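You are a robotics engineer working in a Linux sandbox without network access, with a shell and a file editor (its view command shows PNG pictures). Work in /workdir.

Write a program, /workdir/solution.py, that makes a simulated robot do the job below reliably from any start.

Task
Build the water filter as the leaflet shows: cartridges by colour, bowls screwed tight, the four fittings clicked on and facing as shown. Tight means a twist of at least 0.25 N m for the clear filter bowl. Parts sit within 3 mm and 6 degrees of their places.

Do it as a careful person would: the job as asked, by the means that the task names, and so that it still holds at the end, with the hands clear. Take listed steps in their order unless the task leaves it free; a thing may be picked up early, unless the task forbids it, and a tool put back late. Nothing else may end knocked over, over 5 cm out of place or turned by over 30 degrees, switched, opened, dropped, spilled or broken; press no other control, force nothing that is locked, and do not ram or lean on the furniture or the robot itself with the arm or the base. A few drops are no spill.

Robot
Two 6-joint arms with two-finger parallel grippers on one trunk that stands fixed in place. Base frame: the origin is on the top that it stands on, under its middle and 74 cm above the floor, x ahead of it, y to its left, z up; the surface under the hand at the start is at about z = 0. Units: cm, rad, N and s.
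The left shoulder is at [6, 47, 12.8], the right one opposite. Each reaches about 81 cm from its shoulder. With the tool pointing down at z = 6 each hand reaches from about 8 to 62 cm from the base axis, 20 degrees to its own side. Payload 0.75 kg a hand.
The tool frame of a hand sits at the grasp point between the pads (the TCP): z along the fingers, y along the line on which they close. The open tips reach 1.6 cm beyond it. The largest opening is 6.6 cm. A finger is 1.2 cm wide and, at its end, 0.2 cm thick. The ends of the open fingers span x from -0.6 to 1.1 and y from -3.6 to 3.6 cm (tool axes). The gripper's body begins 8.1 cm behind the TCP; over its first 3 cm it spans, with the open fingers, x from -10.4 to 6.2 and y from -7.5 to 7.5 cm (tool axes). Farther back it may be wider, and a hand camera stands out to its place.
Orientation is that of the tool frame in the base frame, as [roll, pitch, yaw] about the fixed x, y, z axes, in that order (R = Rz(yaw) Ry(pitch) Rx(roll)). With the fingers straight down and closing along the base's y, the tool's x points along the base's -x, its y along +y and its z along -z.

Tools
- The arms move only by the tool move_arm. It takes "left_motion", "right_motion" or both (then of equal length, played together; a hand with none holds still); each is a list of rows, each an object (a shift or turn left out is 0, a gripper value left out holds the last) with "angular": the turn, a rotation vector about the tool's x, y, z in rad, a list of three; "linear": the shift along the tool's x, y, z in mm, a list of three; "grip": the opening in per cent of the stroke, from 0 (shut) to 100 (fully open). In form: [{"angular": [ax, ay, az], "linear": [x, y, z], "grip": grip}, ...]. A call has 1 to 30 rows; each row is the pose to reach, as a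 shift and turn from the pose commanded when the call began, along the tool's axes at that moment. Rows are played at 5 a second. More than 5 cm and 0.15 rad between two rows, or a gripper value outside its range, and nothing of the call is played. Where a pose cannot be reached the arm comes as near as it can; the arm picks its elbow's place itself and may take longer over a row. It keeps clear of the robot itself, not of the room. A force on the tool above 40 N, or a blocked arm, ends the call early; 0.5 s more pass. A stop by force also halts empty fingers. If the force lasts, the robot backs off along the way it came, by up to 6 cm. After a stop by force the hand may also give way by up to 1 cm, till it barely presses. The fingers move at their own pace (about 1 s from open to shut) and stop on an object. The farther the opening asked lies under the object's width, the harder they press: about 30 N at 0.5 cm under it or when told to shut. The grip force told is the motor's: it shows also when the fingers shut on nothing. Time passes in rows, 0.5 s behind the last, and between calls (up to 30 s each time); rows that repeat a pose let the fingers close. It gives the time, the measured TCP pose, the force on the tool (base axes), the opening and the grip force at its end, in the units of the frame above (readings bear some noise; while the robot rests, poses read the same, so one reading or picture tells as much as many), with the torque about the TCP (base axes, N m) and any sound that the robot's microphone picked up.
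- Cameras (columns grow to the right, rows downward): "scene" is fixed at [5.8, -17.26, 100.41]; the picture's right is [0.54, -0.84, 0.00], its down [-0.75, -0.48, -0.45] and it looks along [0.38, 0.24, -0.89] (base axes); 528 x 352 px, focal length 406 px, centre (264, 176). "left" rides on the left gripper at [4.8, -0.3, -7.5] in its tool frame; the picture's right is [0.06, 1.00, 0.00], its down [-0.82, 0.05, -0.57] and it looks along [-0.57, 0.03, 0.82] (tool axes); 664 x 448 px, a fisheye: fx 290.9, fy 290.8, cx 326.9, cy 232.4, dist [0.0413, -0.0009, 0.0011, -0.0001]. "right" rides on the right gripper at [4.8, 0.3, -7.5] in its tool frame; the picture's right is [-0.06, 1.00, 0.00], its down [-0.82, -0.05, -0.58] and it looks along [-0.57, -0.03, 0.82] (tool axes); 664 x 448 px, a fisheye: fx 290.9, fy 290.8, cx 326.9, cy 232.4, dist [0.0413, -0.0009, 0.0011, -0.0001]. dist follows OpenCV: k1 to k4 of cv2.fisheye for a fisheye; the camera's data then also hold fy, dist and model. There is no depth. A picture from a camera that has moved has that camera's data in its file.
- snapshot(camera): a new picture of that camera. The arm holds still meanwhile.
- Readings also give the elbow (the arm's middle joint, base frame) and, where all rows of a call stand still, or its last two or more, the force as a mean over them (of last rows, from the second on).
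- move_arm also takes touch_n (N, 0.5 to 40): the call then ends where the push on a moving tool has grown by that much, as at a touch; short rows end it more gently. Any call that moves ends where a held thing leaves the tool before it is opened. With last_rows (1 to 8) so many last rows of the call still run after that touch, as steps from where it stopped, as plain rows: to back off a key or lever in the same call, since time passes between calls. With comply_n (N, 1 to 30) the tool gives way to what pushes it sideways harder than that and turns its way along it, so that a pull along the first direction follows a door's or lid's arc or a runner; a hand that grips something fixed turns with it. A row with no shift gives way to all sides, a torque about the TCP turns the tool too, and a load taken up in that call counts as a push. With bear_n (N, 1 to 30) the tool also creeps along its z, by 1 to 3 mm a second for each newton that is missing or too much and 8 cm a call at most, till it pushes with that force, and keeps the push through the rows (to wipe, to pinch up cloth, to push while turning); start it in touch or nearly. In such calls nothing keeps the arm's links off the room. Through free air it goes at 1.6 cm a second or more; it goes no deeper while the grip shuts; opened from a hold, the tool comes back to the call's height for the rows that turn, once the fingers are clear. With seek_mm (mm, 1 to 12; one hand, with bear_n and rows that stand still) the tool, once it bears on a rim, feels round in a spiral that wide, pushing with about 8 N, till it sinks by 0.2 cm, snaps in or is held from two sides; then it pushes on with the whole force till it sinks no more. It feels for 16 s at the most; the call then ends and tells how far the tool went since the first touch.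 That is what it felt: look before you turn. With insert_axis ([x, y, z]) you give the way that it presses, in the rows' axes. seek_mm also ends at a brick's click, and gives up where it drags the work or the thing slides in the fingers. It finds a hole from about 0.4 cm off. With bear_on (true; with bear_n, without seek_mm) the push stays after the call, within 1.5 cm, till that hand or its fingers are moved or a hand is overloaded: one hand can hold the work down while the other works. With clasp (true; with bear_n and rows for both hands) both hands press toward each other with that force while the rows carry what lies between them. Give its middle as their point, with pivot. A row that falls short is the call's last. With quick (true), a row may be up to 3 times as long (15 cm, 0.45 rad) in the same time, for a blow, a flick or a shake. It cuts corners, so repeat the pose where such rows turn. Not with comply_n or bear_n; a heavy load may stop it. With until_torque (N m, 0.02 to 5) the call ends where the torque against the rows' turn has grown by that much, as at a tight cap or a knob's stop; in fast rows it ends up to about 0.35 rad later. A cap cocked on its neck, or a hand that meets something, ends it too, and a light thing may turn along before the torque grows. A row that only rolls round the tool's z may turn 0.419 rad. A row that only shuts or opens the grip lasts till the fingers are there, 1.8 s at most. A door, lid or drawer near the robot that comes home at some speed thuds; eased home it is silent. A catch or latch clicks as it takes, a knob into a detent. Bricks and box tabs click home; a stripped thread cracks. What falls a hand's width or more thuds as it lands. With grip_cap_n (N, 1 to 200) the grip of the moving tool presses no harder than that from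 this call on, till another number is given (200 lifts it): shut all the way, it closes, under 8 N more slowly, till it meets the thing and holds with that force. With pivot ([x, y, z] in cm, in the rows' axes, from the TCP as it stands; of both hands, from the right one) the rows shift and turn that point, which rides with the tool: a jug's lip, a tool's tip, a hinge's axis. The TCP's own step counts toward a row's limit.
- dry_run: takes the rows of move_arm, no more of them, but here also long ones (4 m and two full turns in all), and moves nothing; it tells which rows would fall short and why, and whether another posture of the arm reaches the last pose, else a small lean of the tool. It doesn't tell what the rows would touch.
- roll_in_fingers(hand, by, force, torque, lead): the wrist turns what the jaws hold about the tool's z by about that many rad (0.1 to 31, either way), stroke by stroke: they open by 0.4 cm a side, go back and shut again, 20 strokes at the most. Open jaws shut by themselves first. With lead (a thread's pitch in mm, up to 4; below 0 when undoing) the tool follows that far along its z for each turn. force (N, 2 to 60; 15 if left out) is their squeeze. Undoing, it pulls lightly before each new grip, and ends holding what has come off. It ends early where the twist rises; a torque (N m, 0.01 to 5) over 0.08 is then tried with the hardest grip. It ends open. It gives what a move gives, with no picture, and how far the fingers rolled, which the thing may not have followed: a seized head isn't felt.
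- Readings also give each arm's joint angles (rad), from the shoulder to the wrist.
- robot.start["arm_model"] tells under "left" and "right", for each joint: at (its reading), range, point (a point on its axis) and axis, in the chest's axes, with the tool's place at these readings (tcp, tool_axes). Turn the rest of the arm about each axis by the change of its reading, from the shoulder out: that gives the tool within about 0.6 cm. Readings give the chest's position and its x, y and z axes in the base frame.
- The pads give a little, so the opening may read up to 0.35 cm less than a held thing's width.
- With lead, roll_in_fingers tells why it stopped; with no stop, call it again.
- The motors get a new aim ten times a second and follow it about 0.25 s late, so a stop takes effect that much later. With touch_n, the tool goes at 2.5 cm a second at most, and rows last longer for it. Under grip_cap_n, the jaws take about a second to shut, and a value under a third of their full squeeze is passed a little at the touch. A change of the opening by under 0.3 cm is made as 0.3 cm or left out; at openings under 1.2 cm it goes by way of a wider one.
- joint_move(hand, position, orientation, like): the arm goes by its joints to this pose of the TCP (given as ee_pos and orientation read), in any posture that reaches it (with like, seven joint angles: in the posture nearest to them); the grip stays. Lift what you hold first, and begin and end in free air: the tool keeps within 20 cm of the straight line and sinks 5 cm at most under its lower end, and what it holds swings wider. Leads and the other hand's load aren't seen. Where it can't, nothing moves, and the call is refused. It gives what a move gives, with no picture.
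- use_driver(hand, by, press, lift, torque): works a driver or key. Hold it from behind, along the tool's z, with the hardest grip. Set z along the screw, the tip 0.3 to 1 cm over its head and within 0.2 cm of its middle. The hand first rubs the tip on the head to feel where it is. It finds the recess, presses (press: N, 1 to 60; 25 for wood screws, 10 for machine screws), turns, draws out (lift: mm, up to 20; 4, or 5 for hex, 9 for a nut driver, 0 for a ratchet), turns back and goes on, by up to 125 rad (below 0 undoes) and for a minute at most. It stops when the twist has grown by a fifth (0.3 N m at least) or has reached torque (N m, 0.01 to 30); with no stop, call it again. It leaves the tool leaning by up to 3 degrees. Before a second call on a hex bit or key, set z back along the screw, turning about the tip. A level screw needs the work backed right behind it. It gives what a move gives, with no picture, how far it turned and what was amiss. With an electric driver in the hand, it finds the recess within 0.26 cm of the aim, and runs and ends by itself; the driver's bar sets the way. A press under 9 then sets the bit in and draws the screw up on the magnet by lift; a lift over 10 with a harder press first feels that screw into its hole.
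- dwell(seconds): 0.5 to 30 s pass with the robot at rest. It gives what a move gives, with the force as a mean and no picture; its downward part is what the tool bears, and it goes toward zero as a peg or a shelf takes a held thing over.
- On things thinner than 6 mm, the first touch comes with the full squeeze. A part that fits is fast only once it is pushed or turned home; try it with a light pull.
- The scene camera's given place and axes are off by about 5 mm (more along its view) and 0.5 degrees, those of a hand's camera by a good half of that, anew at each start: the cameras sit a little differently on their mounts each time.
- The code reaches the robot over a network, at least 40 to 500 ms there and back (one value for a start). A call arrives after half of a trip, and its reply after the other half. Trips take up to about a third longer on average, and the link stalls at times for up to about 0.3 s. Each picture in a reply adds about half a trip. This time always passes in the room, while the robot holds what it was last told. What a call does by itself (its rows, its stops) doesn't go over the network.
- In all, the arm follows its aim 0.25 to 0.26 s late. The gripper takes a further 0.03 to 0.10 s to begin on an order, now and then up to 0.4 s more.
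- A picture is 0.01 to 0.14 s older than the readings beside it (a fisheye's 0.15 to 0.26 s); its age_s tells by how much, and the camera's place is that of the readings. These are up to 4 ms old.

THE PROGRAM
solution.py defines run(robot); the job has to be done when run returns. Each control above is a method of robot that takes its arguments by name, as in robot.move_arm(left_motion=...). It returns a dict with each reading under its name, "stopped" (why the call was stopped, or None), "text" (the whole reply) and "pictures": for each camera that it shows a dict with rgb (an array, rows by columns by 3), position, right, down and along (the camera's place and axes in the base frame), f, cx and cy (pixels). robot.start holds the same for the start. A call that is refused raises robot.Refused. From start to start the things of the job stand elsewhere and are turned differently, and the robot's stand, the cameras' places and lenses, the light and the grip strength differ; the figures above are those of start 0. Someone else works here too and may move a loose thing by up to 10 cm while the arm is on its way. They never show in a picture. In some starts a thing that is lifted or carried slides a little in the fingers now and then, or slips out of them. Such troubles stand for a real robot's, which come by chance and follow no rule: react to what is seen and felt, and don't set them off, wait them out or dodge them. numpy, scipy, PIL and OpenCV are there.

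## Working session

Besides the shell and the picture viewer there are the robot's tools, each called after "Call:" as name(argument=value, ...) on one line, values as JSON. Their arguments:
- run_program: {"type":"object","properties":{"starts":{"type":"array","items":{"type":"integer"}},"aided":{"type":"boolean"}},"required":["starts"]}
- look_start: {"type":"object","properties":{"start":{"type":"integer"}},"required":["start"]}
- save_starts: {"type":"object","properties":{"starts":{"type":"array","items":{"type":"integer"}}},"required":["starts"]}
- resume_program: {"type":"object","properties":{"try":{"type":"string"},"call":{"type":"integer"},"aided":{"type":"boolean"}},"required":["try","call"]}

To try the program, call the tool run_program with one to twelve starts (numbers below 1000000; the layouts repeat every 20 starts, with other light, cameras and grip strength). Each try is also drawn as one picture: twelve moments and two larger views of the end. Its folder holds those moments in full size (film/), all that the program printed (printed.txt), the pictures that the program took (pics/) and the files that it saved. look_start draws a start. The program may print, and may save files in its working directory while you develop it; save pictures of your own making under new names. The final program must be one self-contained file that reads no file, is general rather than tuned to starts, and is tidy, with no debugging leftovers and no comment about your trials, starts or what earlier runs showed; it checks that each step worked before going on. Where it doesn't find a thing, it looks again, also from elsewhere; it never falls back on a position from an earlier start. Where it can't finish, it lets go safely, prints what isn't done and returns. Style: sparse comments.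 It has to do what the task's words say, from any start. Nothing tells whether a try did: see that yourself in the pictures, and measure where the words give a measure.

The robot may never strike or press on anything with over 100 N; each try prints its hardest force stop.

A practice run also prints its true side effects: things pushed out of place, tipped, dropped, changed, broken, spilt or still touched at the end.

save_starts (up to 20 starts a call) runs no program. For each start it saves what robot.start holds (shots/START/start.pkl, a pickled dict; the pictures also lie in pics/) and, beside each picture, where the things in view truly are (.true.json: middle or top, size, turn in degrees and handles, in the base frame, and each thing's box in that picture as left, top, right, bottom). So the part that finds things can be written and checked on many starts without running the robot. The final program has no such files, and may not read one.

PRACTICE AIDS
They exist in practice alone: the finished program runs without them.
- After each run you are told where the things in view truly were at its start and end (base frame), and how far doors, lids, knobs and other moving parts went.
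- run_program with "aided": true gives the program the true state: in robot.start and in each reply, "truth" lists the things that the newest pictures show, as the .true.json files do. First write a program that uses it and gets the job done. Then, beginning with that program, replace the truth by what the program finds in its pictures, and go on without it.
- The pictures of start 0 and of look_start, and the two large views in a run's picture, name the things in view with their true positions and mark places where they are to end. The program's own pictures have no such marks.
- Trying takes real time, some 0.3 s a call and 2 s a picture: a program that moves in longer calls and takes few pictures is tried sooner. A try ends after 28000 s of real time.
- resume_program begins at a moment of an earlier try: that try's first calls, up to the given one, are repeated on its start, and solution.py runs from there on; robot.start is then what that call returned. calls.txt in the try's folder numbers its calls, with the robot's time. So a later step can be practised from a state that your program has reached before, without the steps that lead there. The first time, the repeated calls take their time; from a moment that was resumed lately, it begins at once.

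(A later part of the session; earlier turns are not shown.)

```bash
cd /workdir; cat src/i_job.py
```

```text
SHIFTS = ((0, 0), (0, 0), (-0.2, 0), (0.2, 0), (0, 0.2), (0, -0.2), (-0.4, 0), (0.4, 0))
SEATED = np.array([0.15, 0.15, 0.3, 0.03, 0.03, 0.08])
TIGHT = 0.4


class Job(Hands):
    """Builds the filter."""

    def seatings(self, thing, seat):
        """The ways in which a part may sit on its seat; a ring may hang on the rim of its socket."""
        T = self.base() @ seat
        return [T] + [T @ frame(0.68 * Z, turn(0.26 * axis)) for axis in CIRCLE[:-1:6] if thing.kind is RING]

    def review(self, arm, thing, seat):
        """Looks how a part that was let go sits on its seat, and takes the hand off it."""
        def seen():
            view = self.look(arm)
            thing.place(self.base() @ seat, SEATED)
            return self.see(view, thing, 0.05, self.seatings(thing, seat))

        near = thing.kind is not SPOUT and seen()
        self.leave(arm, thing)
        if not (near or seen()):
            raise Trouble(f'the {thing.kind.name} is not seen on its seat')

    def insert(self, arm, goal):
        """Pushes the held part onto its seat. Where it stops on the rim, it is tried again a little to one side."""
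        kind = arm.held.kind
        for shift in SHIFTS:
            aim = frame((*shift, 0)) @ goal
            self.align(arm, aim, kind.mouth + 0.5, 0.05)
            arm.move(self.centred(arm, aim, kind.mouth - 0.6), step=0.4, free=False)
            if kind is PLUG or self.offset(arm, goal)[2] < kind.mouth - 0.3:
                self.watch(arm)
                for force in kind.pushes:
                    height = self.offset(arm, goal)[2] - (0.9 if force < 10 else 0.4)
                    arm.press(self.centred(arm, aim, max(0, height)), force)
                    self.watch(arm)
                    if self.offset(arm, goal)[2] < 0.12 and force >= 20:
                        break
                if self.offset(arm, goal)[2] < 0.5:
                    return
            arm.move(self.centred(arm, aim, kind.mouth + 0.6), step=0.5, free=False)
        raise Trouble(f'the {kind.name} would not go on')

    def place(self, thing, take, seat):
        kind, arm, goal = thing.kind, take.arm, take.goal
        self.pick(thing, take)
        self.travel(arm, self.centred(arm, goal, kind.mouth + 1.3))
        if kind is RING:
            self.align(arm, goal, kind.mouth + 0.5, 0.05)
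        elif kind is BOWL:
            self.align(arm, goal, kind.mouth + 0.3, 0.15)
            arm.move(self.centred(arm, goal, 2.1), step=1.0)
            self.align(arm, goal, 1.6, 0.05)
            for force in (2, 6):
                arm.press(self.centred(arm, goal, 0.5), force)
                self.watch(arm)
        else:
            self.insert(arm, goal)
        self.review(arm, self.release(arm), seat)

    def touch(self, thing, point, opening):
        """Brings fingertips over a point in the base's frame; gives the arm and its pose for a shift from that point."""
        grip, posts, options = thing.kind.grips[0], self.posts(thing), []
        for side, lean in product(grip.sides, grip.leans):
            R, edge = pointing(np.radians(side), np.radians(lean)), np.clip(lean / 5 + 1, -1, 1)
            tip = np.array([0.45 + 0.35 * edge, 0, 1.51 + 0.04 * edge])
            on = frame(point - R @ tip, R)
            options += [Take(self.strain(arm, self.base() @ on, opening, 3, posts) + abs(side) / 60 + abs(lean - grip.leans[0]) / 10
                             + norm(gap(arm.hand(), self.base() @ on)[:3]) / 30, arm, self.base() @ on, tip, on) for arm in self.arms]
        best = easiest(options)
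        if not best:
            raise Trouble(f'no hand can press on the {thing.kind.name}')

        def touching(shift):
            return self.base() @ frame(shift) @ best.on

        arm = best.arm
        self.make_way(arm)
        arm.width = grip.opening if thing.kind is SPOUT else opening
        self.travel(arm, touching((thing.kind.heights(thing.pose)[1] - MAT - point[2] + 1.2) * Z))
        if thing.kind is SPOUT:
            self.look(arm)
            arm.settle(touching((thing.kind.top - 1) * Z), 0.15, best.grip, tries=2)
            arm.move(touching(0.9 * Z), step=0.8)
        self.look(arm)
        arm.grip(opening)
        arm.regain()
        arm.settle(touching(0.9 * Z), 0.06, best.grip)
        return arm, touching

    def push_ring(self, thing, seat):
        """Pushes the high side of a ring down and off the rim of its socket."""
        T = inv(self.base()) @ thing.pose
        out = -unit(T[:3, 2] * [1, 1, 0] + 0.1 * (T - seat)[:3, 3] * [1, 1, 0])
        high = carry(T, 2.62 * unit(out @ T[:3, :3] * [1, 1, 0]) + 0.48 * Z)
        arm, touching = self.touch(thing, high - 0.08 * out, 0)
        arm.press(touching(0.25 * out - 0.7 * Z), 4)
        arm.move(touching(0.25 * out + 1.0 * Z), step=0.5, free=False)
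        arm.grip(3)
        self.review(arm, thing, seat)

    def push_home(self, thing, seat):
        height, opening = thing.kind.pushed_at
        above = (inv(self.base() @ seat) @ thing.pose)[2, 3]
        arm, touching = self.touch(thing, carry(seat, (height + above) * Z), opening)
        for force in (14, 22, 30):
            arm.press(touching(min(0.1 - above, 0) * Z), force)
            if arm.snapped:
                break
        arm.move(touching(0.9 * Z), step=0.5, free=False)
        arm.grip(thing.kind.grips[0].opening)
        self.review(arm, thing, seat)

    def sweep(self, thing, seat):
        """The arm and lean that can turn a bowl on its socket farthest, and the headings between which they can."""
        grip, posts, options = BOWL.grips[0], self.posts(thing), []
        for arm, lean in product(self.arms, grip.leans):
            run = []
            for heading in range(-140, 141, 5):
                hand = self.base() @ seat @ grip.hand(heading, lean)
                easy = self.strain(arm, hand, STROKE, 1.0, posts) < 4.5 and arm.reaches(hand)
                run = run + [heading] if easy else []
                if len(run) > 6:
                    first, last = run[-1], run[-27:][0]
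                    options.append((first - last - 1.5 * lean - abs(first + last) / 20, arm, lean, first, last))
        if not options:
            raise Trouble('no hand can turn the bowl')
        return max(options, key=lambda option: option[0])[1:]

    def stroke(self, arm, seat, degrees, step):
        """Turns the gripped bowl clockwise about its axis; tells whether its twist stopped the hand."""
        start, axis = arm.hand(), carry(self.base() @ seat, (0, 0, 0))
        angles = np.linspace(0, -np.radians(degrees), int(degrees / step) + 2)[1:]
        aims, _, _ = arm.course([twist(np.r_[0, 0, 0, 0, 0, a], axis) @ start for a in angles])
        arm.send([aim + arm.give(aim, 5) for aim in aims + aims[-1:]], until_torque=TIGHT)
        return 'torque' in arm.stopped

    def screw(self, thing, seat):
        """Turns a bowl till it resists, and then once more, slowly and with a new grip."""
        arm, lean, first, last = self.sweep(thing, seat)

        def around(heading, height=0.3):
            return raised(self.base() @ seat, height) @ BOWL.grips[0].hand(heading, lean)

        self.make_way(arm)
        arm.width = STROKE
        self.travel(arm, self.within_reach(arm, around(first, 4.7)))
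        self.look(arm)
        arm.settle(self.within_reach(arm, around(first, 4.7)), 0.15, tries=2)
        arm.move(around(first), step=0.8)
        idle, resists = 0.27, False
        for _ in range(int(1500 / (first - last)) + 3):
            arm.grip(0)
            if abs(arm.opening - 5.3) > 0.45:
                raise Trouble('the fingers missed the bowl')
            slowly = resists
            resists = self.stroke(arm, seat, 10, 0.5 if slowly else 5) or arm.torque[2] > idle + 0.3
            tight = slowly and resists
            if not resists:
                idle = min(idle, arm.torque[2])
                resists = self.stroke(arm, seat, first - last - 10, 5)
            arm.relax()
            arm.grip(STROKE)
            if tight:
                break
            self.look(arm)
            arm.regain()
            now = heading_of(inv(self.base()) @ arm.hand())
            arm.follow([around(h) for h in np.linspace(now, first, int(abs(first - now) / 7) + 2)])
        self.review(arm, thing, seat)
        thing.fast = tight and (inv(self.base() @ seat) @ thing.pose)[2, 3] < 0.25

    def advance(self, thing, seat):
        """Does what a part needs next, going by how it lies; tells when it needs nothing more."""
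        kind, off = thing.kind, inv(self.base() @ seat) @ thing.pose
        aside, height, tilt, turned = norm(off[:2, 3]), off[2, 3], tilt_of(off), abs(heading_of(off)) * kind.faces
        if kind.faces and aside < 0.8:
            thing.fast = self.left.snapped or self.right.snapped
        if thing.fast or kind is not BOWL and not kind.faces and aside < 0.3 and abs(height) < 0.2 and tilt < 5:
            return True
        if kind is RING and aside < 0.9 and abs(height) < 1.8:
            self.push_ring(thing, seat)
        elif aside < 0.8 and abs(height) < (1.0 if kind is BOWL else kind.mouth - 0.4) and tilt < 10 and turned < 2.7:
            (self.screw if kind is BOWL else self.push_home)(thing, seat)
        else:
            take = self.direct(thing, thing.pose, seat)
            awkward = not take or kind is BOWL and take.cost > 7 and not thing.moved
            detour = awkward and self.detour(thing, seat)
            if detour:
                self.pick(thing, detour)
                self.set_down(detour.arm, detour.goal)
                thing.moved = True
            elif take:
                self.place(thing, take, seat)
            else:
                raise Trouble(f'no hand can take the {kind.name} to its place')
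        return False

    def fit(self, kind, seat):
        parts = [t for t in self.things if t.kind is kind and t.seat is None]
        if not parts:
            raise Trouble(f'no {kind.name} was found')
        thing = min(parts, key=lambda t: norm(t.pose[:2, 3] - self.base()[:2, 3]))
        self.left.snapped = self.right.snapped = False
        for _ in range(12):
            if thing.lost:
                self.free_hands()
                self.refind(thing, self.seatings(thing, seat))
            try:
                if self.advance(thing, seat):
                    return self.fix(thing, seat)
            except Trouble as trouble:
                print(f'Trying again: {trouble}.')
                thing.lost = True
        raise Trouble(f'the {kind.name} could not be fitted')

    def to_do(self):
        return [step for step in STEPS if not any(thing.seat is step[1] for thing in self.things)]

    def finish(self):
        with suppress(Trouble):
            self.free_hands()
        for arm in self.arms:
            with suppress(Trouble):
                self.park(arm)
        for kind, _, place in self.to_do():
            print(f'Not done: the {kind.name} on {place}.')


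def run(robot):
    job = Job(robot)
    try:
        job.prepare()
        for kind, seat, _ in job.to_do():
            job.fit(kind, seat)
    except Trouble as trouble:
        print(f'Stopped: {trouble}.')
    job.finish()
```

```bash
cd /workdir; cat src/a_geom.py src/b_vision.py
```

```text
from collections import namedtuple
from contextlib import suppress
from itertools import product

import cv2
import numpy as np
from scipy.spatial import ConvexHull
from scipy.spatial.transform import Rotation

X, Y, Z = np.eye(3)


def turn(w):
    return cv2.Rodrigues(np.array(w, float))[0]


def turn_of(R):
    return Rotation.from_matrix(R).as_rotvec()


def frame(p=(0, 0, 0), R=np.eye(3)):
    T = np.eye(4)
    T[:3, :3], T[:3, 3] = R, p
    return T


def inv(T):
    return frame(-T[:3, :3].T @ T[:3, 3], T[:3, :3].T)


def carry(T, P):
    return np.asarray(P, float) @ T[:3, :3].T + T[:3, 3]


def twist(x, about=(0, 0, 0)):
    """Shift x[:3] and turn x[3:6] about a point."""
    R = turn(x[3:6])
    return frame(x[:3] + about - R @ about, R)


def unit(v):
    return v / (np.linalg.norm(v, axis=-1, keepdims=True) + 1e-12)


def norm(v):
    return float(np.linalg.norm(v))


def gap(T, goal):
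    """The shift and turn from one pose to another, in the axes they are given in."""
    return np.r_[goal[:3, 3] - T[:3, 3], turn_of(goal[:3, :3] @ T[:3, :3].T)]


def upright(p, yaw=0.0):
    return frame(p, turn(Z * yaw))


def pointing(heading, lean):
    """The tool's axes with the fingers down, leaning toward a heading with the camera beneath."""
    return turn(Z * heading) @ turn(-Y * lean) @ np.diag([-1.0, 1, -1])


def heading_of(T):
    """Where a part or a hand faces, in degrees, going by its y axis."""
    return float(np.degrees(np.arctan2(-T[0, 1], T[1, 1])))


def tilt_of(T):
    return float(np.degrees(np.arccos(np.clip(T[2, 2], -1, 1))))


class Solid:
    """A convex piece of one colour."""

    def __init__(self, points, colour=None, weight=1.0):
        hull = ConvexHull(points)
        self.colour, self.weight = colour, weight
        self.points = hull.points[hull.vertices]
        self.centre = (self.points.min(0) + self.points.max(0)) / 2
        self.radius = np.linalg.norm(self.points - self.centre, axis=1).max()
        self.planes, face = np.unique(hull.equations.round(6), axis=0, return_inverse=True)
        face = face.ravel()
        f, k = np.nonzero(face[:, None] < face[hull.neighbors])
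        self.faces = np.c_[face[f], face[hull.neighbors[f, k]]]
        self.a = hull.points[hull.simplices[f, (k + 1) % 3]]
        self.b = hull.points[hull.simplices[f, (k + 2) % 3]]

    def outline(self, eye, step):
        """Points on the silhouette, `step` radians apart, with their outward normals."""
        front = self.planes[:, :3] @ eye + self.planes[:, 3] > 0
        rim = front[self.faces[:, 0]] != front[self.faces[:, 1]]
        a, b = self.a[rim], self.b[rim]
        n = np.cross(a - eye, b - eye)
        span = np.arctan2(np.linalg.norm(n, axis=1), np.sum((a - eye) * (b - eye), axis=1))
        n = unit(n) * np.sign(n @ (eye - self.centre))[:, None]
        run = np.cumsum(span)
        at = np.arange(step / 2, span.sum(), max(step, span.sum() / 160))
        i = np.searchsorted(run, at)
        return b[i] + (a[i] - b[i]) * ((run[i] - at) / span[i])[:, None], n[i]

    def hit(self, eye, rays):
        """Distance along each ray at which it enters the piece."""
        depth = np.full(len(rays), np.inf)
        to = self.centre - eye
        near = np.nonzero(to @ to - np.maximum(rays @ to, 0) ** 2 < self.radius ** 2)[0]
        slope = rays[near] @ self.planes[:, :3].T + 1e-12
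        t = -(self.planes[:, :3] @ eye + self.planes[:, 3]) / slope
        enter = np.where(slope < 0, t, 0).max(1)
        through = enter < np.where(slope > 0, t, np.inf).min(1)
        depth[near[through]] = enter[through]
        return depth


def lathe(profile, colour=None, at=(0, 0, 0), axis=Z, weight=1.0, sides=32):
    """A convex solid of revolution from (radius, height) pairs."""
    u = unit(np.cross(axis, X if abs(axis[0]) < 0.9 else Y))
    a = np.arange(sides)[:, None] * 2 * np.pi / sides
    circle = np.cos(a) * u + np.sin(a) * np.cross(axis, u)
    return Solid(np.vstack([circle * r + axis * h + at for r, h in profile]), colour, weight)


def block(low, high, colour=None, bevel=0.0, weight=1.0):
    """A box; a bevel rounds its edges."""
    signs = np.array([[x, y, z] for x in (-1, 1) for y in (-1, 1) for z in (-1, 1)])
    middle, half = np.add(low, high) / 2, np.subtract(high, low) / 2 - bevel
    ball = unit(np.array([[x, y, z] for x in (0, 1) for y in (0, 1) for z in (0, 1)][1:], float))
    return Solid(np.vstack([middle + s * (half + bevel * ball) for s in signs]), colour, weight)


class Tube:
    """A round bar along a path."""

    def __init__(self, path, radius, colour, weight=1.0):
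        run = np.r_[0, np.cumsum(np.linalg.norm(np.diff(path, axis=0), axis=1))]
        at = np.arange(0, run[-1], radius / 2)
        self.path = np.array([np.interp(at, run, c) for c in np.transpose(path)]).T
        self.along = unit(np.gradient(self.path, axis=0))
        self.radius, self.colour, self.weight = radius, colour, weight
        self.points = np.vstack([self.path[::4] + side * radius * axis for axis in (X, Y, Z) for side in (1, -1)])

    def outline(self, eye, step):
        run = np.cumsum(np.linalg.norm(np.gradient(unit(self.path - eye), axis=0), axis=1))
        i = np.unique(np.searchsorted(run, np.arange(0, run[-1], step)))
        path = self.path[i]
        across = unit(np.cross(self.along[i], path - eye))
        back = self.radius * (eye - path) / np.sum((eye - path) ** 2, axis=1, keepdims=True)
        n = unit(np.vstack([back + across, back - across]))
        return np.vstack([path, path]) + self.radius * n, n

    def hit(self, eye, rays):
        to = self.path - eye
        ahead = rays @ to.T
        inside = self.radius ** 2 - np.sum(to ** 2, axis=1) + ahead ** 2
        return np.where((inside > 0) & (ahead > 0), ahead - np.sqrt(np.abs(inside)), np.inf).min(1)


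COLOURS = {
    'red': (lambda r, g, b: r - np.maximum(g, b), 0.5),
    'blue': (lambda r, g, b: b - r, 0.45),
    'band': (lambda r, g, b: b - r, 0.2),
    'yellow': (lambda r, g, b: (r + g) / 2 - b, 0.35),
    'green': (lambda r, g, b: g - r, 0.25),
    'dark': (lambda r, g, b: -np.maximum(np.maximum(r, g), b), None),
    'mirror': (lambda r, g, b: -g, None),
    'white': (lambda r, g, b: 1.5 * np.minimum(np.minimum(r, g), b), None),
    'glass': (lambda r, g, b: 2 * (b - r), None),
    'grey': (lambda r, g, b: 5 * (r + b - 2 * g), None),
    'chrome': (lambda r, g, b: g, None),
}
FAINT = {'glass': 1.5, 'grey': 1.0, 'chrome': 2.5}  # for these, any contrast counts as an edge


def gradient(picture, blur):
    picture = cv2.GaussianBlur(picture, (0, 0), blur)
    return np.dstack([cv2.Sobel(picture, cv2.CV_32F, *d) for d in ((1, 0), (0, 1))])


def busy(light):
    """Where a picture is full of highlights, as it is on chrome."""
    share = np.clip(2.5 * np.linalg.norm(gradient(light, 0.8), axis=2) - 0.25, 0, 1)
    for step, size in ((cv2.MORPH_CLOSE, 5), (cv2.MORPH_OPEN, 7), (cv2.MORPH_ERODE, 3)):
        share = cv2.morphologyEx(share, step, cv2.getStructuringElement(cv2.MORPH_ELLIPSE, (size, size)))
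    return share


def sample(picture, uv):
    uv = uv.astype(np.float32)
    return cv2.remap(picture, uv[..., 0], uv[..., 1], cv2.INTER_LINEAR, borderMode=cv2.BORDER_REPLICATE)


class View:
    """A picture with its camera; `read` is the camera's pose as the robot tells it."""

    def __init__(self, picture):
        self.rgb = np.asarray(picture['rgb'], np.float32)
        self.size = np.array(self.rgb.shape[1::-1])
        axes = np.array([picture[k] for k in ('right', 'down', 'along')], float).T
        self.read = frame(picture['position'], Rotation.from_matrix(axes).as_matrix())
        self.f = np.array([picture['f'], picture.get('fy', picture['f'])])
        self.c = np.array([picture['cx'], picture['cy']]) - 0.5
        self.dist = picture.get('dist')
        self.fisheye = picture.get('model') == 'fisheye'
        self.slopes, self.busy = {}, busy(self.shade('chrome'))

    def bend(self, angle):
        if not self.fisheye:
            return np.tan(np.minimum(angle, 1.5))
        return angle * np.polyval(np.r_[self.dist[::-1], 1], angle ** 2)

    def pixel(self, P):
        off = np.hypot(P[..., 0], P[..., 1]) + 1e-12
        return P[..., :2] * (self.bend(np.arctan2(off, P[..., 2])) / off)[..., None] * self.f + self.c

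    def ray(self, uv):
        xy = (np.asarray(uv, float) - self.c) / self.f
        table = np.linspace(0, 1.5, 600)
        angle = np.interp(np.linalg.norm(xy, axis=-1), self.bend(table), table)[..., None]
        return np.concatenate([unit(xy) * np.sin(angle), np.cos(angle)], axis=-1)

    def inside(self, uv, margin=4):
        ok = np.all((uv > margin) & (uv < self.size - 1 - margin), axis=-1)
        return ok & (np.linalg.norm(uv - self.c, axis=-1) < self.size[0] / 2 - 8) if self.fisheye else ok

    def shade(self, colour, rgb=None):
        """How much each pixel is of a colour."""
        rgb = np.log((self.rgb if rgb is None else rgb) + 12)
        return COLOURS[colour][0](rgb[..., 0], rgb[..., 1], rgb[..., 2])

    def slope(self, colour):
        """The blurred gradient of a colour."""
        if colour not in self.slopes:
            shade, least = 0.4 * self.busy if colour == 'chrome' else self.shade(colour), COLOURS[colour][1]
            self.slopes[colour] = gradient(np.clip(shade, 0.3 * least, 1.5 * least) if least else shade, 1.8)
        return self.slopes[colour]


def first_hit(scene, rays):
    """For rays of the camera: the depth and colour of the first piece of the scene they meet."""
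    depth, colour = np.full(len(rays), np.inf), np.full(len(rays), '', object)
    for pieces, T in scene:
        eye, local = inv(T)[:3, 3], rays @ T[:3, :3]
        for piece in pieces:
            d = piece.hit(eye, local)
            nearer = d < depth
            depth[nearer], colour[nearer] = d[nearer], piece.colour
    return depth, colour


class Edges:
    """The visible outline of a model at pose T in the camera's frame."""

    def __init__(self, view, pieces, T, others=(), spacing=3.0):
        self.view = view
        eye = inv(T)[:3, 3]
        found = [(*p.outline(eye, spacing / view.f[0]), i) for i, p in enumerate(pieces) if p.colour and p.weight]
        P, N = np.vstack([f[0] for f in found]), np.vstack([f[1] for f in found])
        index = np.concatenate([np.full(len(f[0]), f[2]) for f in found])
        colour = np.array([p.colour for p in pieces], object)[index]
        Pc, Nc = carry(T, P), N @ T[:3, :3].T
        uv, depth = view.pixel(Pc), np.linalg.norm(Pc, axis=1)
        scene = [(pieces, T), *others]
        _, colour_in = first_hit(scene, unit(unit(Pc) - 2 * Nc / view.f[0]))
        depth_on, _ = first_hit(scene, unit(unit(Pc) + 0.3 * Nc / view.f[0]))
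        depth_out, colour_out = first_hit(scene, unit(unit(Pc) + 3 * Nc / view.f[0]))
        seen = view.inside(uv) & (colour_in == colour) & (colour_out != colour) & (depth_on > depth - 0.05)
        seen &= (depth_out > depth) | (np.not_equal(colour_out, None) & (depth_out > depth - 0.5))
        seen &= (colour != 'glass') | (colour_out != 'band')
        along = view.pixel(Pc + 0.01 * unit(np.cross(Pc, Nc))) - uv
        normal = unit(along[:, ::-1] * [1, -1])
        normal *= np.sign(np.sum(normal * (view.pixel(Pc + 0.01 * Nc) - uv), axis=1))[:, None]
        self.P, self.uv, self.normal = P[seen], uv[seen], normal[seen]
        self.colour, self.index = colour[seen], index[seen]
        self.weight = np.array([p.weight for p in pieces])[self.index]

    def response(self, uv, reach):
        """Strength of an edge of the right kind at whole pixels along each normal."""
        steps = np.arange(-reach - 2, reach + 3)
        line = uv[:, None] + steps[:, None] * self.normal[:, None]
        side = self.normal[:, None, ::-1] * [1, -1]
        rgb = sum(sample(self.view.rgb, line + k * side) for k in (-1, 0, 1)) / 3
        change = np.linalg.norm(rgb[:, 2:] - rgb[:, :-2], axis=2)
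        score = np.zeros((len(uv), 2 * reach + 1))
        for colour in set(self.colour):
            mine = self.colour == colour
            shade, least = self.view.shade(colour, rgb[mine]), COLOURS[colour][1]
            score[mine] = shade[:, :-4] - shade[:, 4:]
            if colour == 'grey':
                change[mine] = 0.6 * change[mine] + 70 * np.maximum(shade[:, :-2] - shade[:, 2:], 0)
            if colour in FAINT:
                light = np.log(rgb[mine] + 12)
                contrast = FAINT[colour] * np.abs(light[:, :-4] - light[:, 4:]).max(2)
                score[mine] = contrast + np.maximum(score[mine], 0)
            if colour == 'chrome':
                outside = sample(self.view.busy, line[mine, 4:] + 2 * self.normal[mine, None])
                score[mine] = np.minimum(contrast, 0.6) * (1 - 0.85 * outside)
            if least:
                score[mine] *= np.clip(2 * shade[:, :-4] / least - 1, 0, 1) * np.clip(1.5 - shade[:, 4:] / np.maximum(shade[:, :-4], 0.01), 0.5, 1)
        return np.clip(score, 0, 0.6) * self.view.inside(line[:, 2:-2], 2), change

    def search(self, reach):
        """Looks along each normal for the edge; keeps its pixel and how sure it is."""
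        score, change = self.response(self.uv, reach)
        left, mid, right = change[:, :-2], change[:, 1:-1], change[:, 2:]
        offset = np.arange(-reach, reach + 1)
        peak = score * (mid >= left) * (mid > right) * np.clip(mid / 12, 0, 1) * (mid / (mid.max(1, keepdims=True) + 1e-6)) ** 0.3
        i, k = np.arange(len(score)), np.argmax(peak * np.exp(-0.5 * (offset / reach) ** 2), axis=1)
        fine = 0.5 * (left[i, k] - right[i, k]) / np.minimum(left[i, k] - 2 * mid[i, k] + right[i, k], -1e-6)
        self.found = self.uv + (offset[k] + np.clip(fine, -0.5, 0.5))[:, None] * self.normal
        self.sure = np.clip((peak[i, k] - 0.08) / 0.2, 0, 1)

    def tinted(self):
        """Where a piece that has no hue shows one."""
        hue = np.ptp(np.log(sample(self.view.rgb, (self.uv - 3 * self.normal)[None])[0] + 12), axis=1)
        return (hue > 0.45) & np.isin(self.colour, ('dark', 'white', 'grey'))

    def pixels(self, T):
        return self.view.pixel(carry(T, self.P))

    def misfit(self, T):
        return np.sum((self.pixels(T) - self.found) * self.normal, axis=1)

    def support(self, uv):
        """For each of many placings of the outline: the share of it that lies on edges."""
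        uv, score = uv.astype(np.float32), np.zeros(len(uv))
        for colour in set(self.colour):
            mine = self.colour == colour
            slope = cv2.remap(self.view.slope(colour), uv[:, mine, 0], uv[:, mine, 1], cv2.INTER_NEAREST)
            fall = -np.sum(slope * self.normal[mine], axis=2)
            score += np.clip(2.5 * fall, 0, 1) @ self.weight[mine]
        return score / (self.weight.sum() + 5)


class Fit:
    """Lays a model on a picture's edges.

    place(x) is its pose in the camera's frame, for `size` unknowns x of unit spread;
    others(T) lists what else is in view when it stands at T.
    """

    def __init__(self, view, pieces, place, size, others):
        self.place = place

        def edges(spacing):
            T = place(self.x)
            return Edges(view, pieces, T, others(T), spacing)

        results = []
        for rough in (True, False):
            self.x, self.cov = np.zeros(size), np.eye(size)
            if rough:
                self.scatter(edges(5.0))
            for reach in (6, 4, 3, 2):
                outline = edges(3.0)
                if len(outline.P) < 10:
                    break
                self.refine(outline, reach)
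            good = np.zeros(len(outline.P), bool)
            if len(good) >= 10:
                good = (np.abs(outline.misfit(place(self.x))) < 1.2) & (outline.sure > 0.3) & ~outline.tinted()
            count = good @ outline.weight
            results.append((count / max(outline.weight.sum(), 1), count, self.x, self.cov, outline, good))
            if results[-1][0] > 0.85:
                break
        self.share, self.count, self.x, self.cov, self.edges, self.good = max(results, key=lambda r: r[0] * r[1])

    def slopes(self, measure):
        now = measure(self.place(self.x))
        return now, np.array([measure(self.place(self.x + 1e-3 * d)) - now for d in np.eye(len(self.x))]) / 1e-3

    def scatter(self, edges):
        """Tries many placings along the unknowns that move the outline most."""
        if len(edges.P) < 6:
            return
        uv, J = self.slopes(edges.pixels)
        ways, size, _ = np.linalg.svd(J.reshape(len(J), -1), full_matrices=False)
        ways = ways[:, size > 0.7 * np.sqrt(len(uv))]
        J, best, random = np.tensordot(ways.T, J, 1), np.zeros((1, ways.shape[1])), np.random.default_rng(0)
        for scale, count in ((1.3, 4000), (0.35, 1500), (0.12, 800)):
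            tries = best[random.integers(len(best), size=count)] + scale * random.normal(size=(count, len(J)))
            tries = np.vstack([best, tries])
            score = edges.support(uv + np.tensordot(tries, J, 1)) - 0.004 * np.sum(tries ** 2, axis=1)
            best = tries[np.argsort(-score)[:20]]
        self.x = ways @ best[0]

    def refine(self, edges, reach):
        edges.search(reach)
        r, J = self.slopes(edges.misfit)
        step, least = np.zeros(len(J)), max(0.6, reach / 4)
        for width in np.geomspace(reach, least, 6):
            w = edges.sure * edges.weight / (1 + ((r + step @ J) / width) ** 2) ** 2 / (2 * least) ** 2
            self.cov = np.linalg.inv((J * w) @ J.T + np.eye(len(J)))
            step = -self.cov @ (J @ (w * r) + self.x)
        self.x = self.x + step


def scan(view, camera, pieces, cells, size, others):
    """The best supported pose in each cell of a level grid, the best first."""
    found = []
    for cell in cells:
        T = inv(camera) @ cell
        if not view.inside(view.pixel(T[:3, 3]), 0):
            continue
        edges = Edges(view, pieces, T, others, spacing=4.0)
        if len(edges.P) < 12:
            continue
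        steps = np.linspace(-size / 2, size / 2, int(size * view.f[0] / norm(T[:3, 3]) / 3) + 2)
        shifts = np.array([[x, y, 0] for x in steps for y in steps])
        score = edges.support(view.pixel(carry(T, edges.P) + (shifts @ camera[:3, :3])[:, None]))
        found.append((score.max(), frame(shifts[score.argmax()]) @ cell))
    return sorted(found, key=lambda f: -f[0])
```

```bash
cd /workdir; cat src/c_parts.py src/d_chain.py src/e_arm.py
```

```text
class Grip:
    """Where a part is taken: the pads close on `width` at `point`, and the tips go `dip` beyond it.

    The hand comes from one of the `sides`; with one of the `leans` it can take the part straight to its seat.
    """

    def __init__(self, point, width, dip, sides=range(-180, 180, 10), leans=range(0, 51, 5), wall=0.0):
        self.point, self.width, self.dip, self.sides, self.leans = np.array(point, float), width, dip, sides, leans
        self.wall = wall  # how far to the side of the point the pads close
        self.opening = min(STROKE, width + (1.3 if wall else 1.8))
        self.pieces, self.play = None, np.array([1, 0.4, 1, 0.12, 0.3, 0.12])  # how it shows and shifts in the fingers

    def hand(self, side, lean):
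        """The hand's pose in the part's frame."""
        R, slant = pointing(np.radians(side), np.radians(lean)), np.radians(min(abs(lean), 50))
        depth = max(1.55 - (self.dip - 0.5 * np.sin(slant)) / np.cos(slant), 0.3)
        return frame(self.point - R @ [0.25 + 0.13 * depth, -self.wall, depth], R)


class Kind:
    """A sort of part. Its frame stands under its middle, with x away from the robot when it is fitted."""

    def __init__(self, name, pieces, posts, grips=(), ups=(Z,), rest=frame(), stand=(), mouth=1.3,
                 faces=False, squeeze=200, pushes=(6,), pushed_at=None, clarity=0.55):
        self.name, self.pieces, self.grips, self.faces = name, pieces, grips, faces
        self.posts = np.array(posts, float)  # upright cylinders round it: x, y, radius, top
        self.stand = np.array(stand, float).reshape(-1, 4)  # the same for what it rests on in the kit
        self.rest = rest  # how it stands in the kit
        self.ups = unit(np.array(ups, float))  # the directions that can point up when it has fallen
        self.mouth = mouth  # how high over its seat it meets what takes it
        self.squeeze, self.pushes = squeeze, pushes  # the forces with which it is held and pushed on
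        self.clarity = clarity  # the share of its outline that has to be seen
        self.points = np.vstack([piece.points for piece in pieces])
        self.middle = (self.points.min(0) + self.points.max(0)) / 2
        self.top = self.points[:, 2].max()
        self.pushed_at = pushed_at or (self.top, 0)  # the height and the opening at which fingertips push it home

    def heights(self, T):
        z = carry(T, self.points)[:, 2]
        return z.min(), z.max()

    def laid(self, R, spot):
        """Its pose when it is turned by R and touches down with its middle over a spot."""
        return frame(spot - R @ self.middle * [1, 1, 0] - Z * self.heights(frame(R=R))[0], R)

    def falls(self):
        """The ways in which it can lie."""
        for up in self.ups:
            R = turn(unit(np.cross(up, Z) + 1e-6 * Y) * np.arccos(up[2]))
            count = 1 if abs(up[2]) == 1 and not self.faces else 18
            yield from (turn(Z * 2 * np.pi * k / count) @ R for k in range(count))


def cartridge(colour, name):
    return Kind(name + ' cartridge', [
        lathe([(1.84, 0), (1.84, 0.62)], 'white', weight=0.3),
        lathe([(1.8, 0.62), (1.8, 7.2)], colour),
        lathe([(1.84, 7.2), (1.84, 7.8)], 'white'),
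        lathe([(0.6, 7.8), (0.6, 7.81)], 'dark'),
    ], [(0, 0, 1.85, 7.8)], [Grip((0, 0, 6.2), 3.62, 1.5)], (Z, X),
        mouth=1.9, pushes=(6, 12, 20, 28), pushed_at=(7.8, 2.0))


STROKE = 6.6
CIRCLE = np.array([[np.cos(a), np.sin(a), 0] for a in np.linspace(0, 2 * np.pi, 49)])
ARCH = CIRCLE[:25, [0, 2, 1]]
NECK = np.vstack([2.2 * Z, 2.3 * ARCH[:13] + [-2.3, 0, 8.4], 1.5 * ARCH[12:] + [-3.73, 0, 9.2], [-5.23, 0, 8]])
PEG = [(0, 0, 0.45, 1.3)]
FRONT, FLANK, ANY_LEAN = (0, 180), (-90, 90), sorted(range(-50, 51, 5), key=abs)

RING = Kind('seal ring', [
    Tube(2.62 * CIRCLE + 0.24 * Z, 0.24, 'red'),
], [(0, 0, 2.9, 0.5)], [Grip((0, 0, 0.24), 0.48, 0.7, wall=2.62)], rest=frame(0.74 * Z), mouth=1.45, squeeze=10,
    stand=[(x, y, 0.3, 0.74) for x in np.linspace(-2.8, 2.8, 12) for y in (-0.8, 0.8)])
CARTRIDGES = {'yellow': cartridge('yellow', 'yellow'), 'dark': cartridge('dark', 'black'), 'green': cartridge('green', 'green')}
PLUG = Kind('end plug', [
    lathe([(0.45, 0), (0.55, 0.2), (0.55, 1.04)], 'blue', weight=0.3),
    lathe([(1.49, 1.04), (1.49, 1.32), (1.41, 1.4)], 'blue'),
    lathe([(0.79, 1.4), (0.79, 2.3), (0.69, 2.4)], 'blue'),
], [(0, 0, 1.5, 2.4)], [Grip((0, 0, 2.0), 1.58, 0.5), Grip((0, 0, 1.2), 2.98, 0.8, leans=())],
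    (Z, (0.74, 0, 0.67), (0.82, 0, -0.57), -Z), frame(0.1 * Z), [(0, 0, 1, 1.14)], 1.1, pushes=(6, 12, 20, 28))
BOWL = Kind('bowl', [
    lathe([(2.9, 0), (2.9, 2.0)], 'band', sides=48),
    lathe([(2.75, 2.0), (2.7, 9.03), (2.4, 9.51), (1.7, 9.72)], 'glass', sides=48),
], [(0, 0, 2.9, 9.6)], [Grip((0, 0, 8.0), 5.4, 1.3, leans=range(0, 36, 5))], (Z, X, -Z), mouth=9.5)
ELBOW = Kind('inlet elbow', [
    lathe([(0.98, 0), (0.98, 2.92), (0.7, 3.2)], 'grey'),
    lathe([(0.8, 0), (0.8, 2.6)], 'grey', 2.4 * Z, Y),
    lathe([(0.64, 2.6), (0.64, 2.9)], 'blue', 2.4 * Z, Y),
], [(0, 0, 1, 3.2), (0, 2.0, 0.9, 3.2)], [Grip((0, 0.8, 2.4), 3.6, 1.2, FRONT, ANY_LEAN)],
    (Z, X, -X), stand=PEG, faces=True)
GAUGE = Kind('gauge', [
    lathe([(0.98, 0), (0.98, 2.1)], 'dark'),
    lathe([(1.56, 0.81), (1.69, 0.68), (1.69, -0.66), (1.56, -0.79)], 'dark', 3.7 * Z, X),
    lathe([(1.49, -0.79), (1.49, -0.84)], 'white', 3.7 * Z, X),
], [(0, 0.8, 1, 5.4), (0, -0.8, 1, 5.4)],
    [Grip((0, 0, 3.7), 3.38, 1.2, FRONT, ANY_LEAN), Grip((0, 0, 3.7), 1.65, 1.2, FLANK, ())],
    (Z, X, -X, (0, 1, 0.2), (0, -1, 0.2)), stand=PEG, faces=True)
LEVER = Kind('lever', [
    lathe([(0.975, 0), (0.975, 2.14)], 'red'),
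    block((-3.4, -0.49, 2.0), (0.9, 0.49, 3.0), 'red', 0.29),
], [(0, 0, 1, 3), (-2.4, 0, 1, 3)],
    [Grip((0, 0, 1.5), 1.95, 1.0, FRONT, ANY_LEAN), Grip((-1.22, 0, 2.5), 4.33, 0.8, FLANK, ())],
    (Z, (0.14, 1, 0), (0.14, -1, 0), -Z), stand=PEG, faces=True)
SPOUT = Kind('spout', [
    lathe([(0.98, 0), (0.98, 2.1)]),
    Tube(NECK, 0.41, 'chrome'),
], [(0, 0, 1, 11.2), (-2.6, 0, 1, 11.2), (-5.2, 0, 1, 11.2)],
    [Grip((0, 0, 3.75), 0.94, 1.3, (180,), (-5, -10, -15, 0)), Grip((0, 0, 4.5), 0.94, 0.8, FLANK, (-50, -45, 45, 50))],
    (Y, -Y), frame(0.1 * Z, turn((0.015, -0.097, -0.05))), PEG,
    faces=True, pushes=(3,), pushed_at=(2.2, 1.15), clarity=0.45)
# Held from above, the spout shows by its shoulder, which mirrors the gripper.
SPOUT.grips[0].pieces = [SPOUT.pieces[0], lathe([(0.91, 2.1), (0.91, 2.2)], 'mirror', weight=3), Tube(NECK, 0.47, None)]
SPOUT.grips[0].play = np.array([1, 0.15, 0.3, 0.01, 0.01, 0.01])

SLAB = 2.6
SOCKETS = [np.array([2.4, y, SLAB]) for y in (8.6, 0, -8.6)]
PINS = {kind: np.array([-4.41, y, SLAB]) for kind, y in ((ELBOW, 11.6), (GAUGE, 4.3), (LEVER, -4.3), (SPOUT, -11.6))}
BASE = Kind('base', [
    block((-6.4, -13.8, 0.25), (6.4, 13.8, SLAB), 'white', 0.35, 0.5),
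    *[block(s + [-5.007, -1.293, -0.01], s + [-3.313, 1.293, 0.01], c) for s, c in zip(SOCKETS, CARTRIDGES)],
    *[lathe([(0.487, 0), (0.487, 1.08), (0.365, 1.29)], 'yellow', p) for p in PINS.values()],
    *[lathe([(2.3, 0), (2.3, 1.4)], 'white', s, weight=0) for s in SOCKETS],
    *[lathe([(1.94, 1.415), (1.94, 1.425)], 'dark', s, weight=0.4) for s in SOCKETS],
], [(x, y, 3.4, SLAB) for x in (-3.5, 3.5) for y in np.linspace(-11, 11, 6)]
    + [(*s[:2], 2.3, SLAB + 1.9) for s in SOCKETS] + [(*p[:2], 0.5, SLAB + 1.3) for p in PINS.values()])

STEPS = [
    *[(RING, frame(SOCKETS[k]), f'socket {k + 1}') for k in (2, 1, 0)],
    *[(list(CARTRIDGES.values())[k], frame(SOCKETS[k]), f'socket {k + 1}') for k in (2, 1, 0)],
    *[(PLUG, frame(SOCKETS[k] + 6.82 * Z), f'cartridge {k + 1}') for k in (2, 1, 0)],
    *[(BOWL, frame(SOCKETS[k] + 0.4 * Z), f'socket {k + 1}') for k in (0, 1, 2)],
    *[(kind, frame(PINS[kind]), 'its pin') for kind in (GAUGE, ELBOW, LEVER, SPOUT)],
]

FINGER = [
    (np.array([[0.945, 0.03, 1.552], [0.915, 0.18, 1.5], [-0.049, -0.007, 1.465], [1.692, 2.073, -2.5],
               [-1.47, 0.381, -2.5], [2.0, 0.15, -2.5], [-1.17, 1.2, -2.5]]), 'dark'),
    (np.array([[2.3, 0.1, -2.2], [2.0, 2.2, -2.2], [-1.5, 0.25, -2.2], [3.4, 0.1, -5.2], [-2.8, 0.55, -5.4],
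               [3.4, 2.6, -5.2], [2.2, 2.6, -8], [-2.8, 0.55, -8], [-2.8, 2.6, -8], [2.2, 0.5, -8]]), None),
]
TIP = np.array([(x, y, z) for y in (0, 0.25) for x, z in ((0.95, 1.55), (0.6, 1.52), (0.3, 1.5), (-0.05, 1.47), (1.05, 1.15),
                                                          (-0.2, 1.07), (1.15, 0.75), (-0.35, 0.67), (1.35, 0), (-0.6, 0))])
SHANK = np.vstack([FINGER[0][0][3:], FINGER[1][0]])
HOUSING = np.array([(x, y, -8.1) for x in (-2.2, 2.2) for y in np.linspace(-7.5, 7.5, 9)]
                   + [(x, y, z) for x, z in ((6.2, -8.3), (5.2, -7.2)) for y in (-1, 1)]
                   + [(x, y, z) for x, z in ((-10.4, -12), (-8.8, -10.5), (-6, -11), (-3.5, -9.3), (2.6, -12), (2.6, -16))
                      for y in (-2.4, 0, 2.4)])


def fingers(opening):
    return [Solid((points + Y * opening / 2) * [1, side, 1], colour) for side in (1, -1) for points, colour in FINGER]
JOINTS = [0, 1, 3, 4, 5, 6]
ARM_SCALE = np.array([1, 1, 1, 20, 20, 20])


class Chain:
    """The geometry of one arm."""

    def __init__(self, start, side):
        model = start['arm_model'][side]
        chest = frame(start['chest position'], Rotation.from_matrix(np.transpose(start['chest axes'])).as_matrix())
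        self.at, self.range = np.array(model['at'])[JOINTS], np.array(model['range'])[JOINTS]
        self.point = carry(chest, np.array(model['point'])[JOINTS])
        self.axis = unit(np.array(model['axis'])[JOINTS] @ chest[:3, :3].T)
        self.tool = chest @ frame(model['tcp'], Rotation.from_matrix(np.transpose(model['tool_axes'])).as_matrix())
        self.shoulder = self.point[1]

    def links(self, q):
        R, t, points, axes = np.eye(3), np.zeros(3), [], []
        for axis, point, angle in zip(self.axis, self.point, q - self.at):
            points.append(R @ point + t)
            axes.append(R @ axis)
            R = R @ turn(axis * angle)
            t = points[-1] - R @ point
        return frame(t, R) @ self.tool, np.array(points), np.array(axes)

    def pose(self, q):
        return self.links(q)[0]

    def jacobian(self, q):
        T, points, axes = self.links(q)
        return T, np.vstack([np.cross(axes, T[:3, 3] - points).T, axes.T])

    def solve(self, goal, q):
        """The joint angles near q that come closest to a pose, and by how much they miss it."""
        for _ in range(60):
            T, J = self.jacobian(q)
            miss, J = ARM_SCALE * gap(T, goal), ARM_SCALE[:, None] * J
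            if norm(miss) < 1e-3:
                break
            step = np.linalg.solve(J.T @ J + 0.2 * np.eye(6), J.T @ miss)
            q = np.clip(q + step * min(1, 0.4 / np.abs(step).max()), *self.range.T)
        return q, norm(miss)

    def load(self, q):
        """About what the arm's weight asks of the shoulder and the elbow, in N m."""
        T, p, axes = self.links(q)
        middles = np.array([0.25 * p[1] + 0.75 * p[2], (p[2] + p[4]) / 2, 0.55 * p[4] + 0.45 * T[:3, 3]])
        return np.array([np.sum(np.cross(middles[k - 1:] - p[k], -0.077 * Z) @ axes[k]) for k in (1, 2)])
MAT = 1.0

# Joint friction: how far each joint trails its aim, and the least step worth breaking it loose for.
TRAIL = np.array([2.2, 5.0, 6.5, 2.5, 5.5, 3.5]) * 1e-3
LEAST = np.array([0.6, 1.0, 1.0, 1.5, 1.5, 3.0]) * 1e-3
STIFFNESS = np.array([300, 240, 350, 80, 130, 80]) * 100  # N cm per rad


class Trouble(Exception):
    """A step didn't go as it should."""


class Refused(Trouble):
    """The robot would not make a move."""


def sounds(reply):
    return reply.get('text', '').partition('heard:')[2].partition('\n')[0]


class Arm:
    """One arm. Poses of its hand are those of the real fingers, not of the readings."""

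    def __init__(self, robot, side, errors):
        self.robot, self.side, self.sign = robot, side, 1 if side == 'left' else -1
        self.chain, self.x, self.snapped = Chain(robot.start, side), errors, False
        self.take(robot.start)
        self.aim, self.aim_known = self.q, False
        self.bias = np.zeros((2, 6))
        self.told_mount = inv(self.chain.pose(self.q)) @ View(robot.start['pictures'][side]).read
        self.mount, self.mount_share = self.told_mount, 0
        self.width, self.held, self.grasp, self.hold = STROKE, None, None, None
        self.looked_from = np.zeros(3)

    def take(self, reply):
        def read(name):
            return np.array(reply[f'{self.side}_{name}'], float)

        tool = frame(read('ee_pos'), Rotation.from_euler('xyz', read('orientation')).as_matrix())
        self.q = self.chain.solve(tool, read('joint angles')[JOINTS])[0]
        self.opening, self.force, self.torque = float(read('opening')), read('wrist_force'), read('torque')
        self.reply, self.stopped = reply, reply.get('stopped') or ''
        self.snapped |= 'snap' in sounds(reply)

    def camera(self, q, x=None):
        x = self.x if x is None else x
        return twist(x[6:12], self.chain.shoulder) @ self.chain.pose(q + x[:6]) @ self.told_mount @ twist(x[12:18] + x[18:])

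    def hand(self):
        return self.camera(self.q) @ inv(self.mount)

    def joints(self, hand, q):
        """The readings at which the hand has a pose, and by how much that is out of reach."""
        x = self.x
        tool = inv(twist(x[6:12], self.chain.shoulder)) @ hand @ self.mount @ inv(self.told_mount @ twist(x[12:18] + x[18:]))
        true, miss = self.chain.solve(tool, q + x[:6])
        return true - x[:6], miss

    def outward(self, point):
        """The heading from the shoulder to a point."""
        to = point - self.chain.shoulder
        return float(np.degrees(np.arctan2(to[1], to[0])))

    def roll(self, hand):
        return (heading_of(hand) - self.outward(hand[:3, 3]) + 180) % 360 - 180

    def reaches(self, hand, bend=0.6):
        to = hand[:3, 3] - 20 * hand[:3, 2] - self.chain.shoulder
        if not 17 < norm(to) < 60:
            return False
        waist = np.pi / 2 + self.sign * np.arctan2(to[1], to[0])
        q, miss = self.joints(hand, np.array([waist, 0.3, 1.3, 0, 1.2, -np.radians(self.roll(hand))]))
        return miss < 0.05 and q[2] > bend and np.all((q > self.chain.range[:, 0] + 0.1) & (q < self.chain.range[:, 1] - 0.1))

    def lag(self, q, way):
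        """Where the joints come to rest, relative to their aims, after moving in the given ways."""
        load = self.chain.load(q)[0]
        middle, trail = self.bias.mean(0), TRAIL + (self.bias[0] - self.bias[1]) / 2
        middle[1:3] += 3.1e-3 * load + 3e-3, 6e-3
        trail[1] += 2.05e-3 * abs(load)
        return middle - way * trail

    def call(self, control, **how):
        """Runs a control that leaves the motors' aim unknown."""
        try:
            self.take(getattr(self.robot, control)(**how))
        except self.robot.Refused as refusal:
            raise Refused(f'a move was refused ({refusal})')
        self.aim, self.aim_known = self.q - self.lag(self.q, 0), False
        if self.held and ('left the tool' in self.stopped or self.opening < min(self.grasp.width - 0.45, 0.7 * self.grasp.width)):
            thing = self.let_go()
            raise Trouble(f'the {thing.kind.name} left the fingers')
        return self.reply

    def let_go(self):
        thing, self.held = self.held, None
        thing.place(self.hand() @ self.hold)
        return thing

    def send(self, aims, **how):
        """Plays joint aims; tells whether all were played."""
        poses = [self.chain.pose(self.aim)]
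        for aim in aims:
            last, step = poses[-1], gap(poses[-1], self.chain.pose(aim))
            parts = int(max(norm(step[:3]) / 4.8, norm(step[3:]) / 0.145)) + 1
            poses += [twist(step * (k + 1) / parts, last[:3, 3]) @ last for k in range(parts)]
        for first in range(0, len(poses) - 1, 30):
            steps = [inv(poses[first]) @ T for T in poses[first + 1:first + 31]]
            rows = [{'linear': (10 * T[:3, 3]).tolist(), 'angular': turn_of(T[:3, :3]).tolist(),
                     'grip': 100 * self.width / STROKE} for T in steps]
            known = self.aim_known
            reply = self.call('move_arm', **{self.side + '_motion': rows}, **how)
            if reply['stopped'] or 'out of reach' in reply['text'] or 'bear_n' in how:
                return False
            self.aim, self.aim_known = aims[-1], known
        return True

    def jump(self, aim):
        """In free air: sets the motors' aim outright."""
        T = self.chain.pose(aim)
        try:
            self.call('joint_move', hand=self.side, position=T[:3, 3].tolist(), like=np.insert(aim, 2, 0).tolist(),
                      orientation=Rotation.from_matrix(T[:3, :3]).as_euler('xyz').tolist())
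        except Refused:
            self.send([aim] * 2)
        else:
            self.aim, self.aim_known = aim, True
        if self.stopped:
            self.aim, self.aim_known = self.q - self.lag(self.q, 0), False
            raise Trouble(f'the {self.side} hand met something')

    def learn(self, goal, way, gain):
        off = gain * np.clip(self.q - goal, -0.012, 0.012) * (np.abs(way) == 1)
        self.bias += off * np.array([1 - 0.5 * way, 1 + 0.5 * way])

    def course(self, hands):
        """The aims that lead the hand through poses against the joints' friction; where and how the joints arrive."""
        q, way, aims = self.q, np.zeros(6), []
        for hand in hands:
            goal, miss = self.joints(hand, q)
            if miss > 0.5:
                raise Trouble(f'the {self.side} arm cannot reach {hand[:3, 3].round()}')
            way, q = np.clip(way + (goal - q) / (2 * LEAST), -1, 1), goal
            aims.append(q - self.lag(q, way))
        return aims, q, way

    def follow(self, hands, free=True, **how):
        aims, q, way = self.course(hands)
        done = self.send(aims + aims[-1:] * 2 + [q - self.lag(q, 0)], **how)
        if done and free:
            self.learn(q, way, 0.1)
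        return done

    def give(self, q, force, torque=0.0):
        """How far the joints yield when the hand pushes straight down and twists about the upright."""
        return self.chain.jacobian(q)[1].T @ np.r_[-force * Z, 100 * torque * Z] / STIFFNESS

    def press(self, goal, force):
        """Pushes straight down toward a pose, up to a force, and eases off again."""
        start = self.hand()
        shares = np.linspace(0, 1, 9)[1:]
        aims, q, _ = self.course([twist(gap(start, goal) * s, start[:3, 3]) @ start for s in shares])
        give, rest = self.give(q, force), q - self.lag(q, 0)
        rising = [aim + s * give for aim, s in zip(aims, shares)]
        return self.send(rising + rising[-1:] * 3 + [rest + give / 2, rest])

    def move(self, *goals, step=2.0, **how):
        """Moves in straight lines, easing in and out."""
        hands = [self.hand()]
        for goal in goals:
            start, way = hands[-1], gap(hands[-1], goal)
            rows = max(norm(way[:3]) / step, norm(way[3:]) / 0.09)
            shares = np.linspace(0, 1, int(1.25 * rows) + 2)[1:]
            shares -= 0.08 * np.sin(2 * np.pi * shares)
            hands += [twist(way * s, start[:3, 3]) @ start for s in shares]
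        return self.follow(hands[1:], **how)

    def settle(self, goal, within, point=(0, 0, 0), tries=4):
        """In free air: nudges the hand till a point that rides with it is where the goal puts it."""
        for nudges in range(tries + 1):
            hand = self.hand()
            off = carry(goal, point) - carry(hand, point)
            close = norm(off[:2]) < within * (1 + nudges / 4) and abs(off[2]) < 0.1 + within + 0.04 * nudges
            there = close and norm(gap(hand, goal)[3:]) < 0.02
            if there or nudges == tries:
                break
            q = self.joints(goal, self.q)[0]
            way = np.sign(q - self.q) * (np.abs(q - self.q) > LEAST)
            self.jump(q - self.lag(q, way))
            self.learn(q, way, 0.2)
        if nudges:
            self.jump(self.q - self.lag(self.q, 0))
        return there

    def regain(self):
        if not self.aim_known:
            self.jump(self.aim)

    def relax(self):
        self.send([self.q - self.lag(self.q, 0)] * 2)

    def grip(self, width, force=200):
        self.width = float(np.clip(width, 0, STROKE))
        self.send([self.aim] * 3, grip_cap_n=force)

    def look(self):
        reply = self.robot.snapshot(camera=self.side)
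        view = View(reply['pictures'][self.side])
        self.snapped |= 'snap' in sounds(reply)
        self.q = view.q = self.chain.solve(view.read @ inv(self.told_mount), self.q)[0]
        view.arm, view.fingers = self, fingers(self.opening)
        return view

    def find_fingers(self, view):
        """Measures where the camera sits on the hand."""
        spread = np.array([0.3, 0.3, 0.35, 0.005, 0.005, 0.005])
        fit = Fit(view, view.fingers, lambda x: twist(x * spread) @ inv(self.told_mount), 6, lambda T: [])
        if fit.share > max(self.mount_share, 0.8):
            self.mount, self.mount_share = inv(fit.place(fit.x)), fit.share
```

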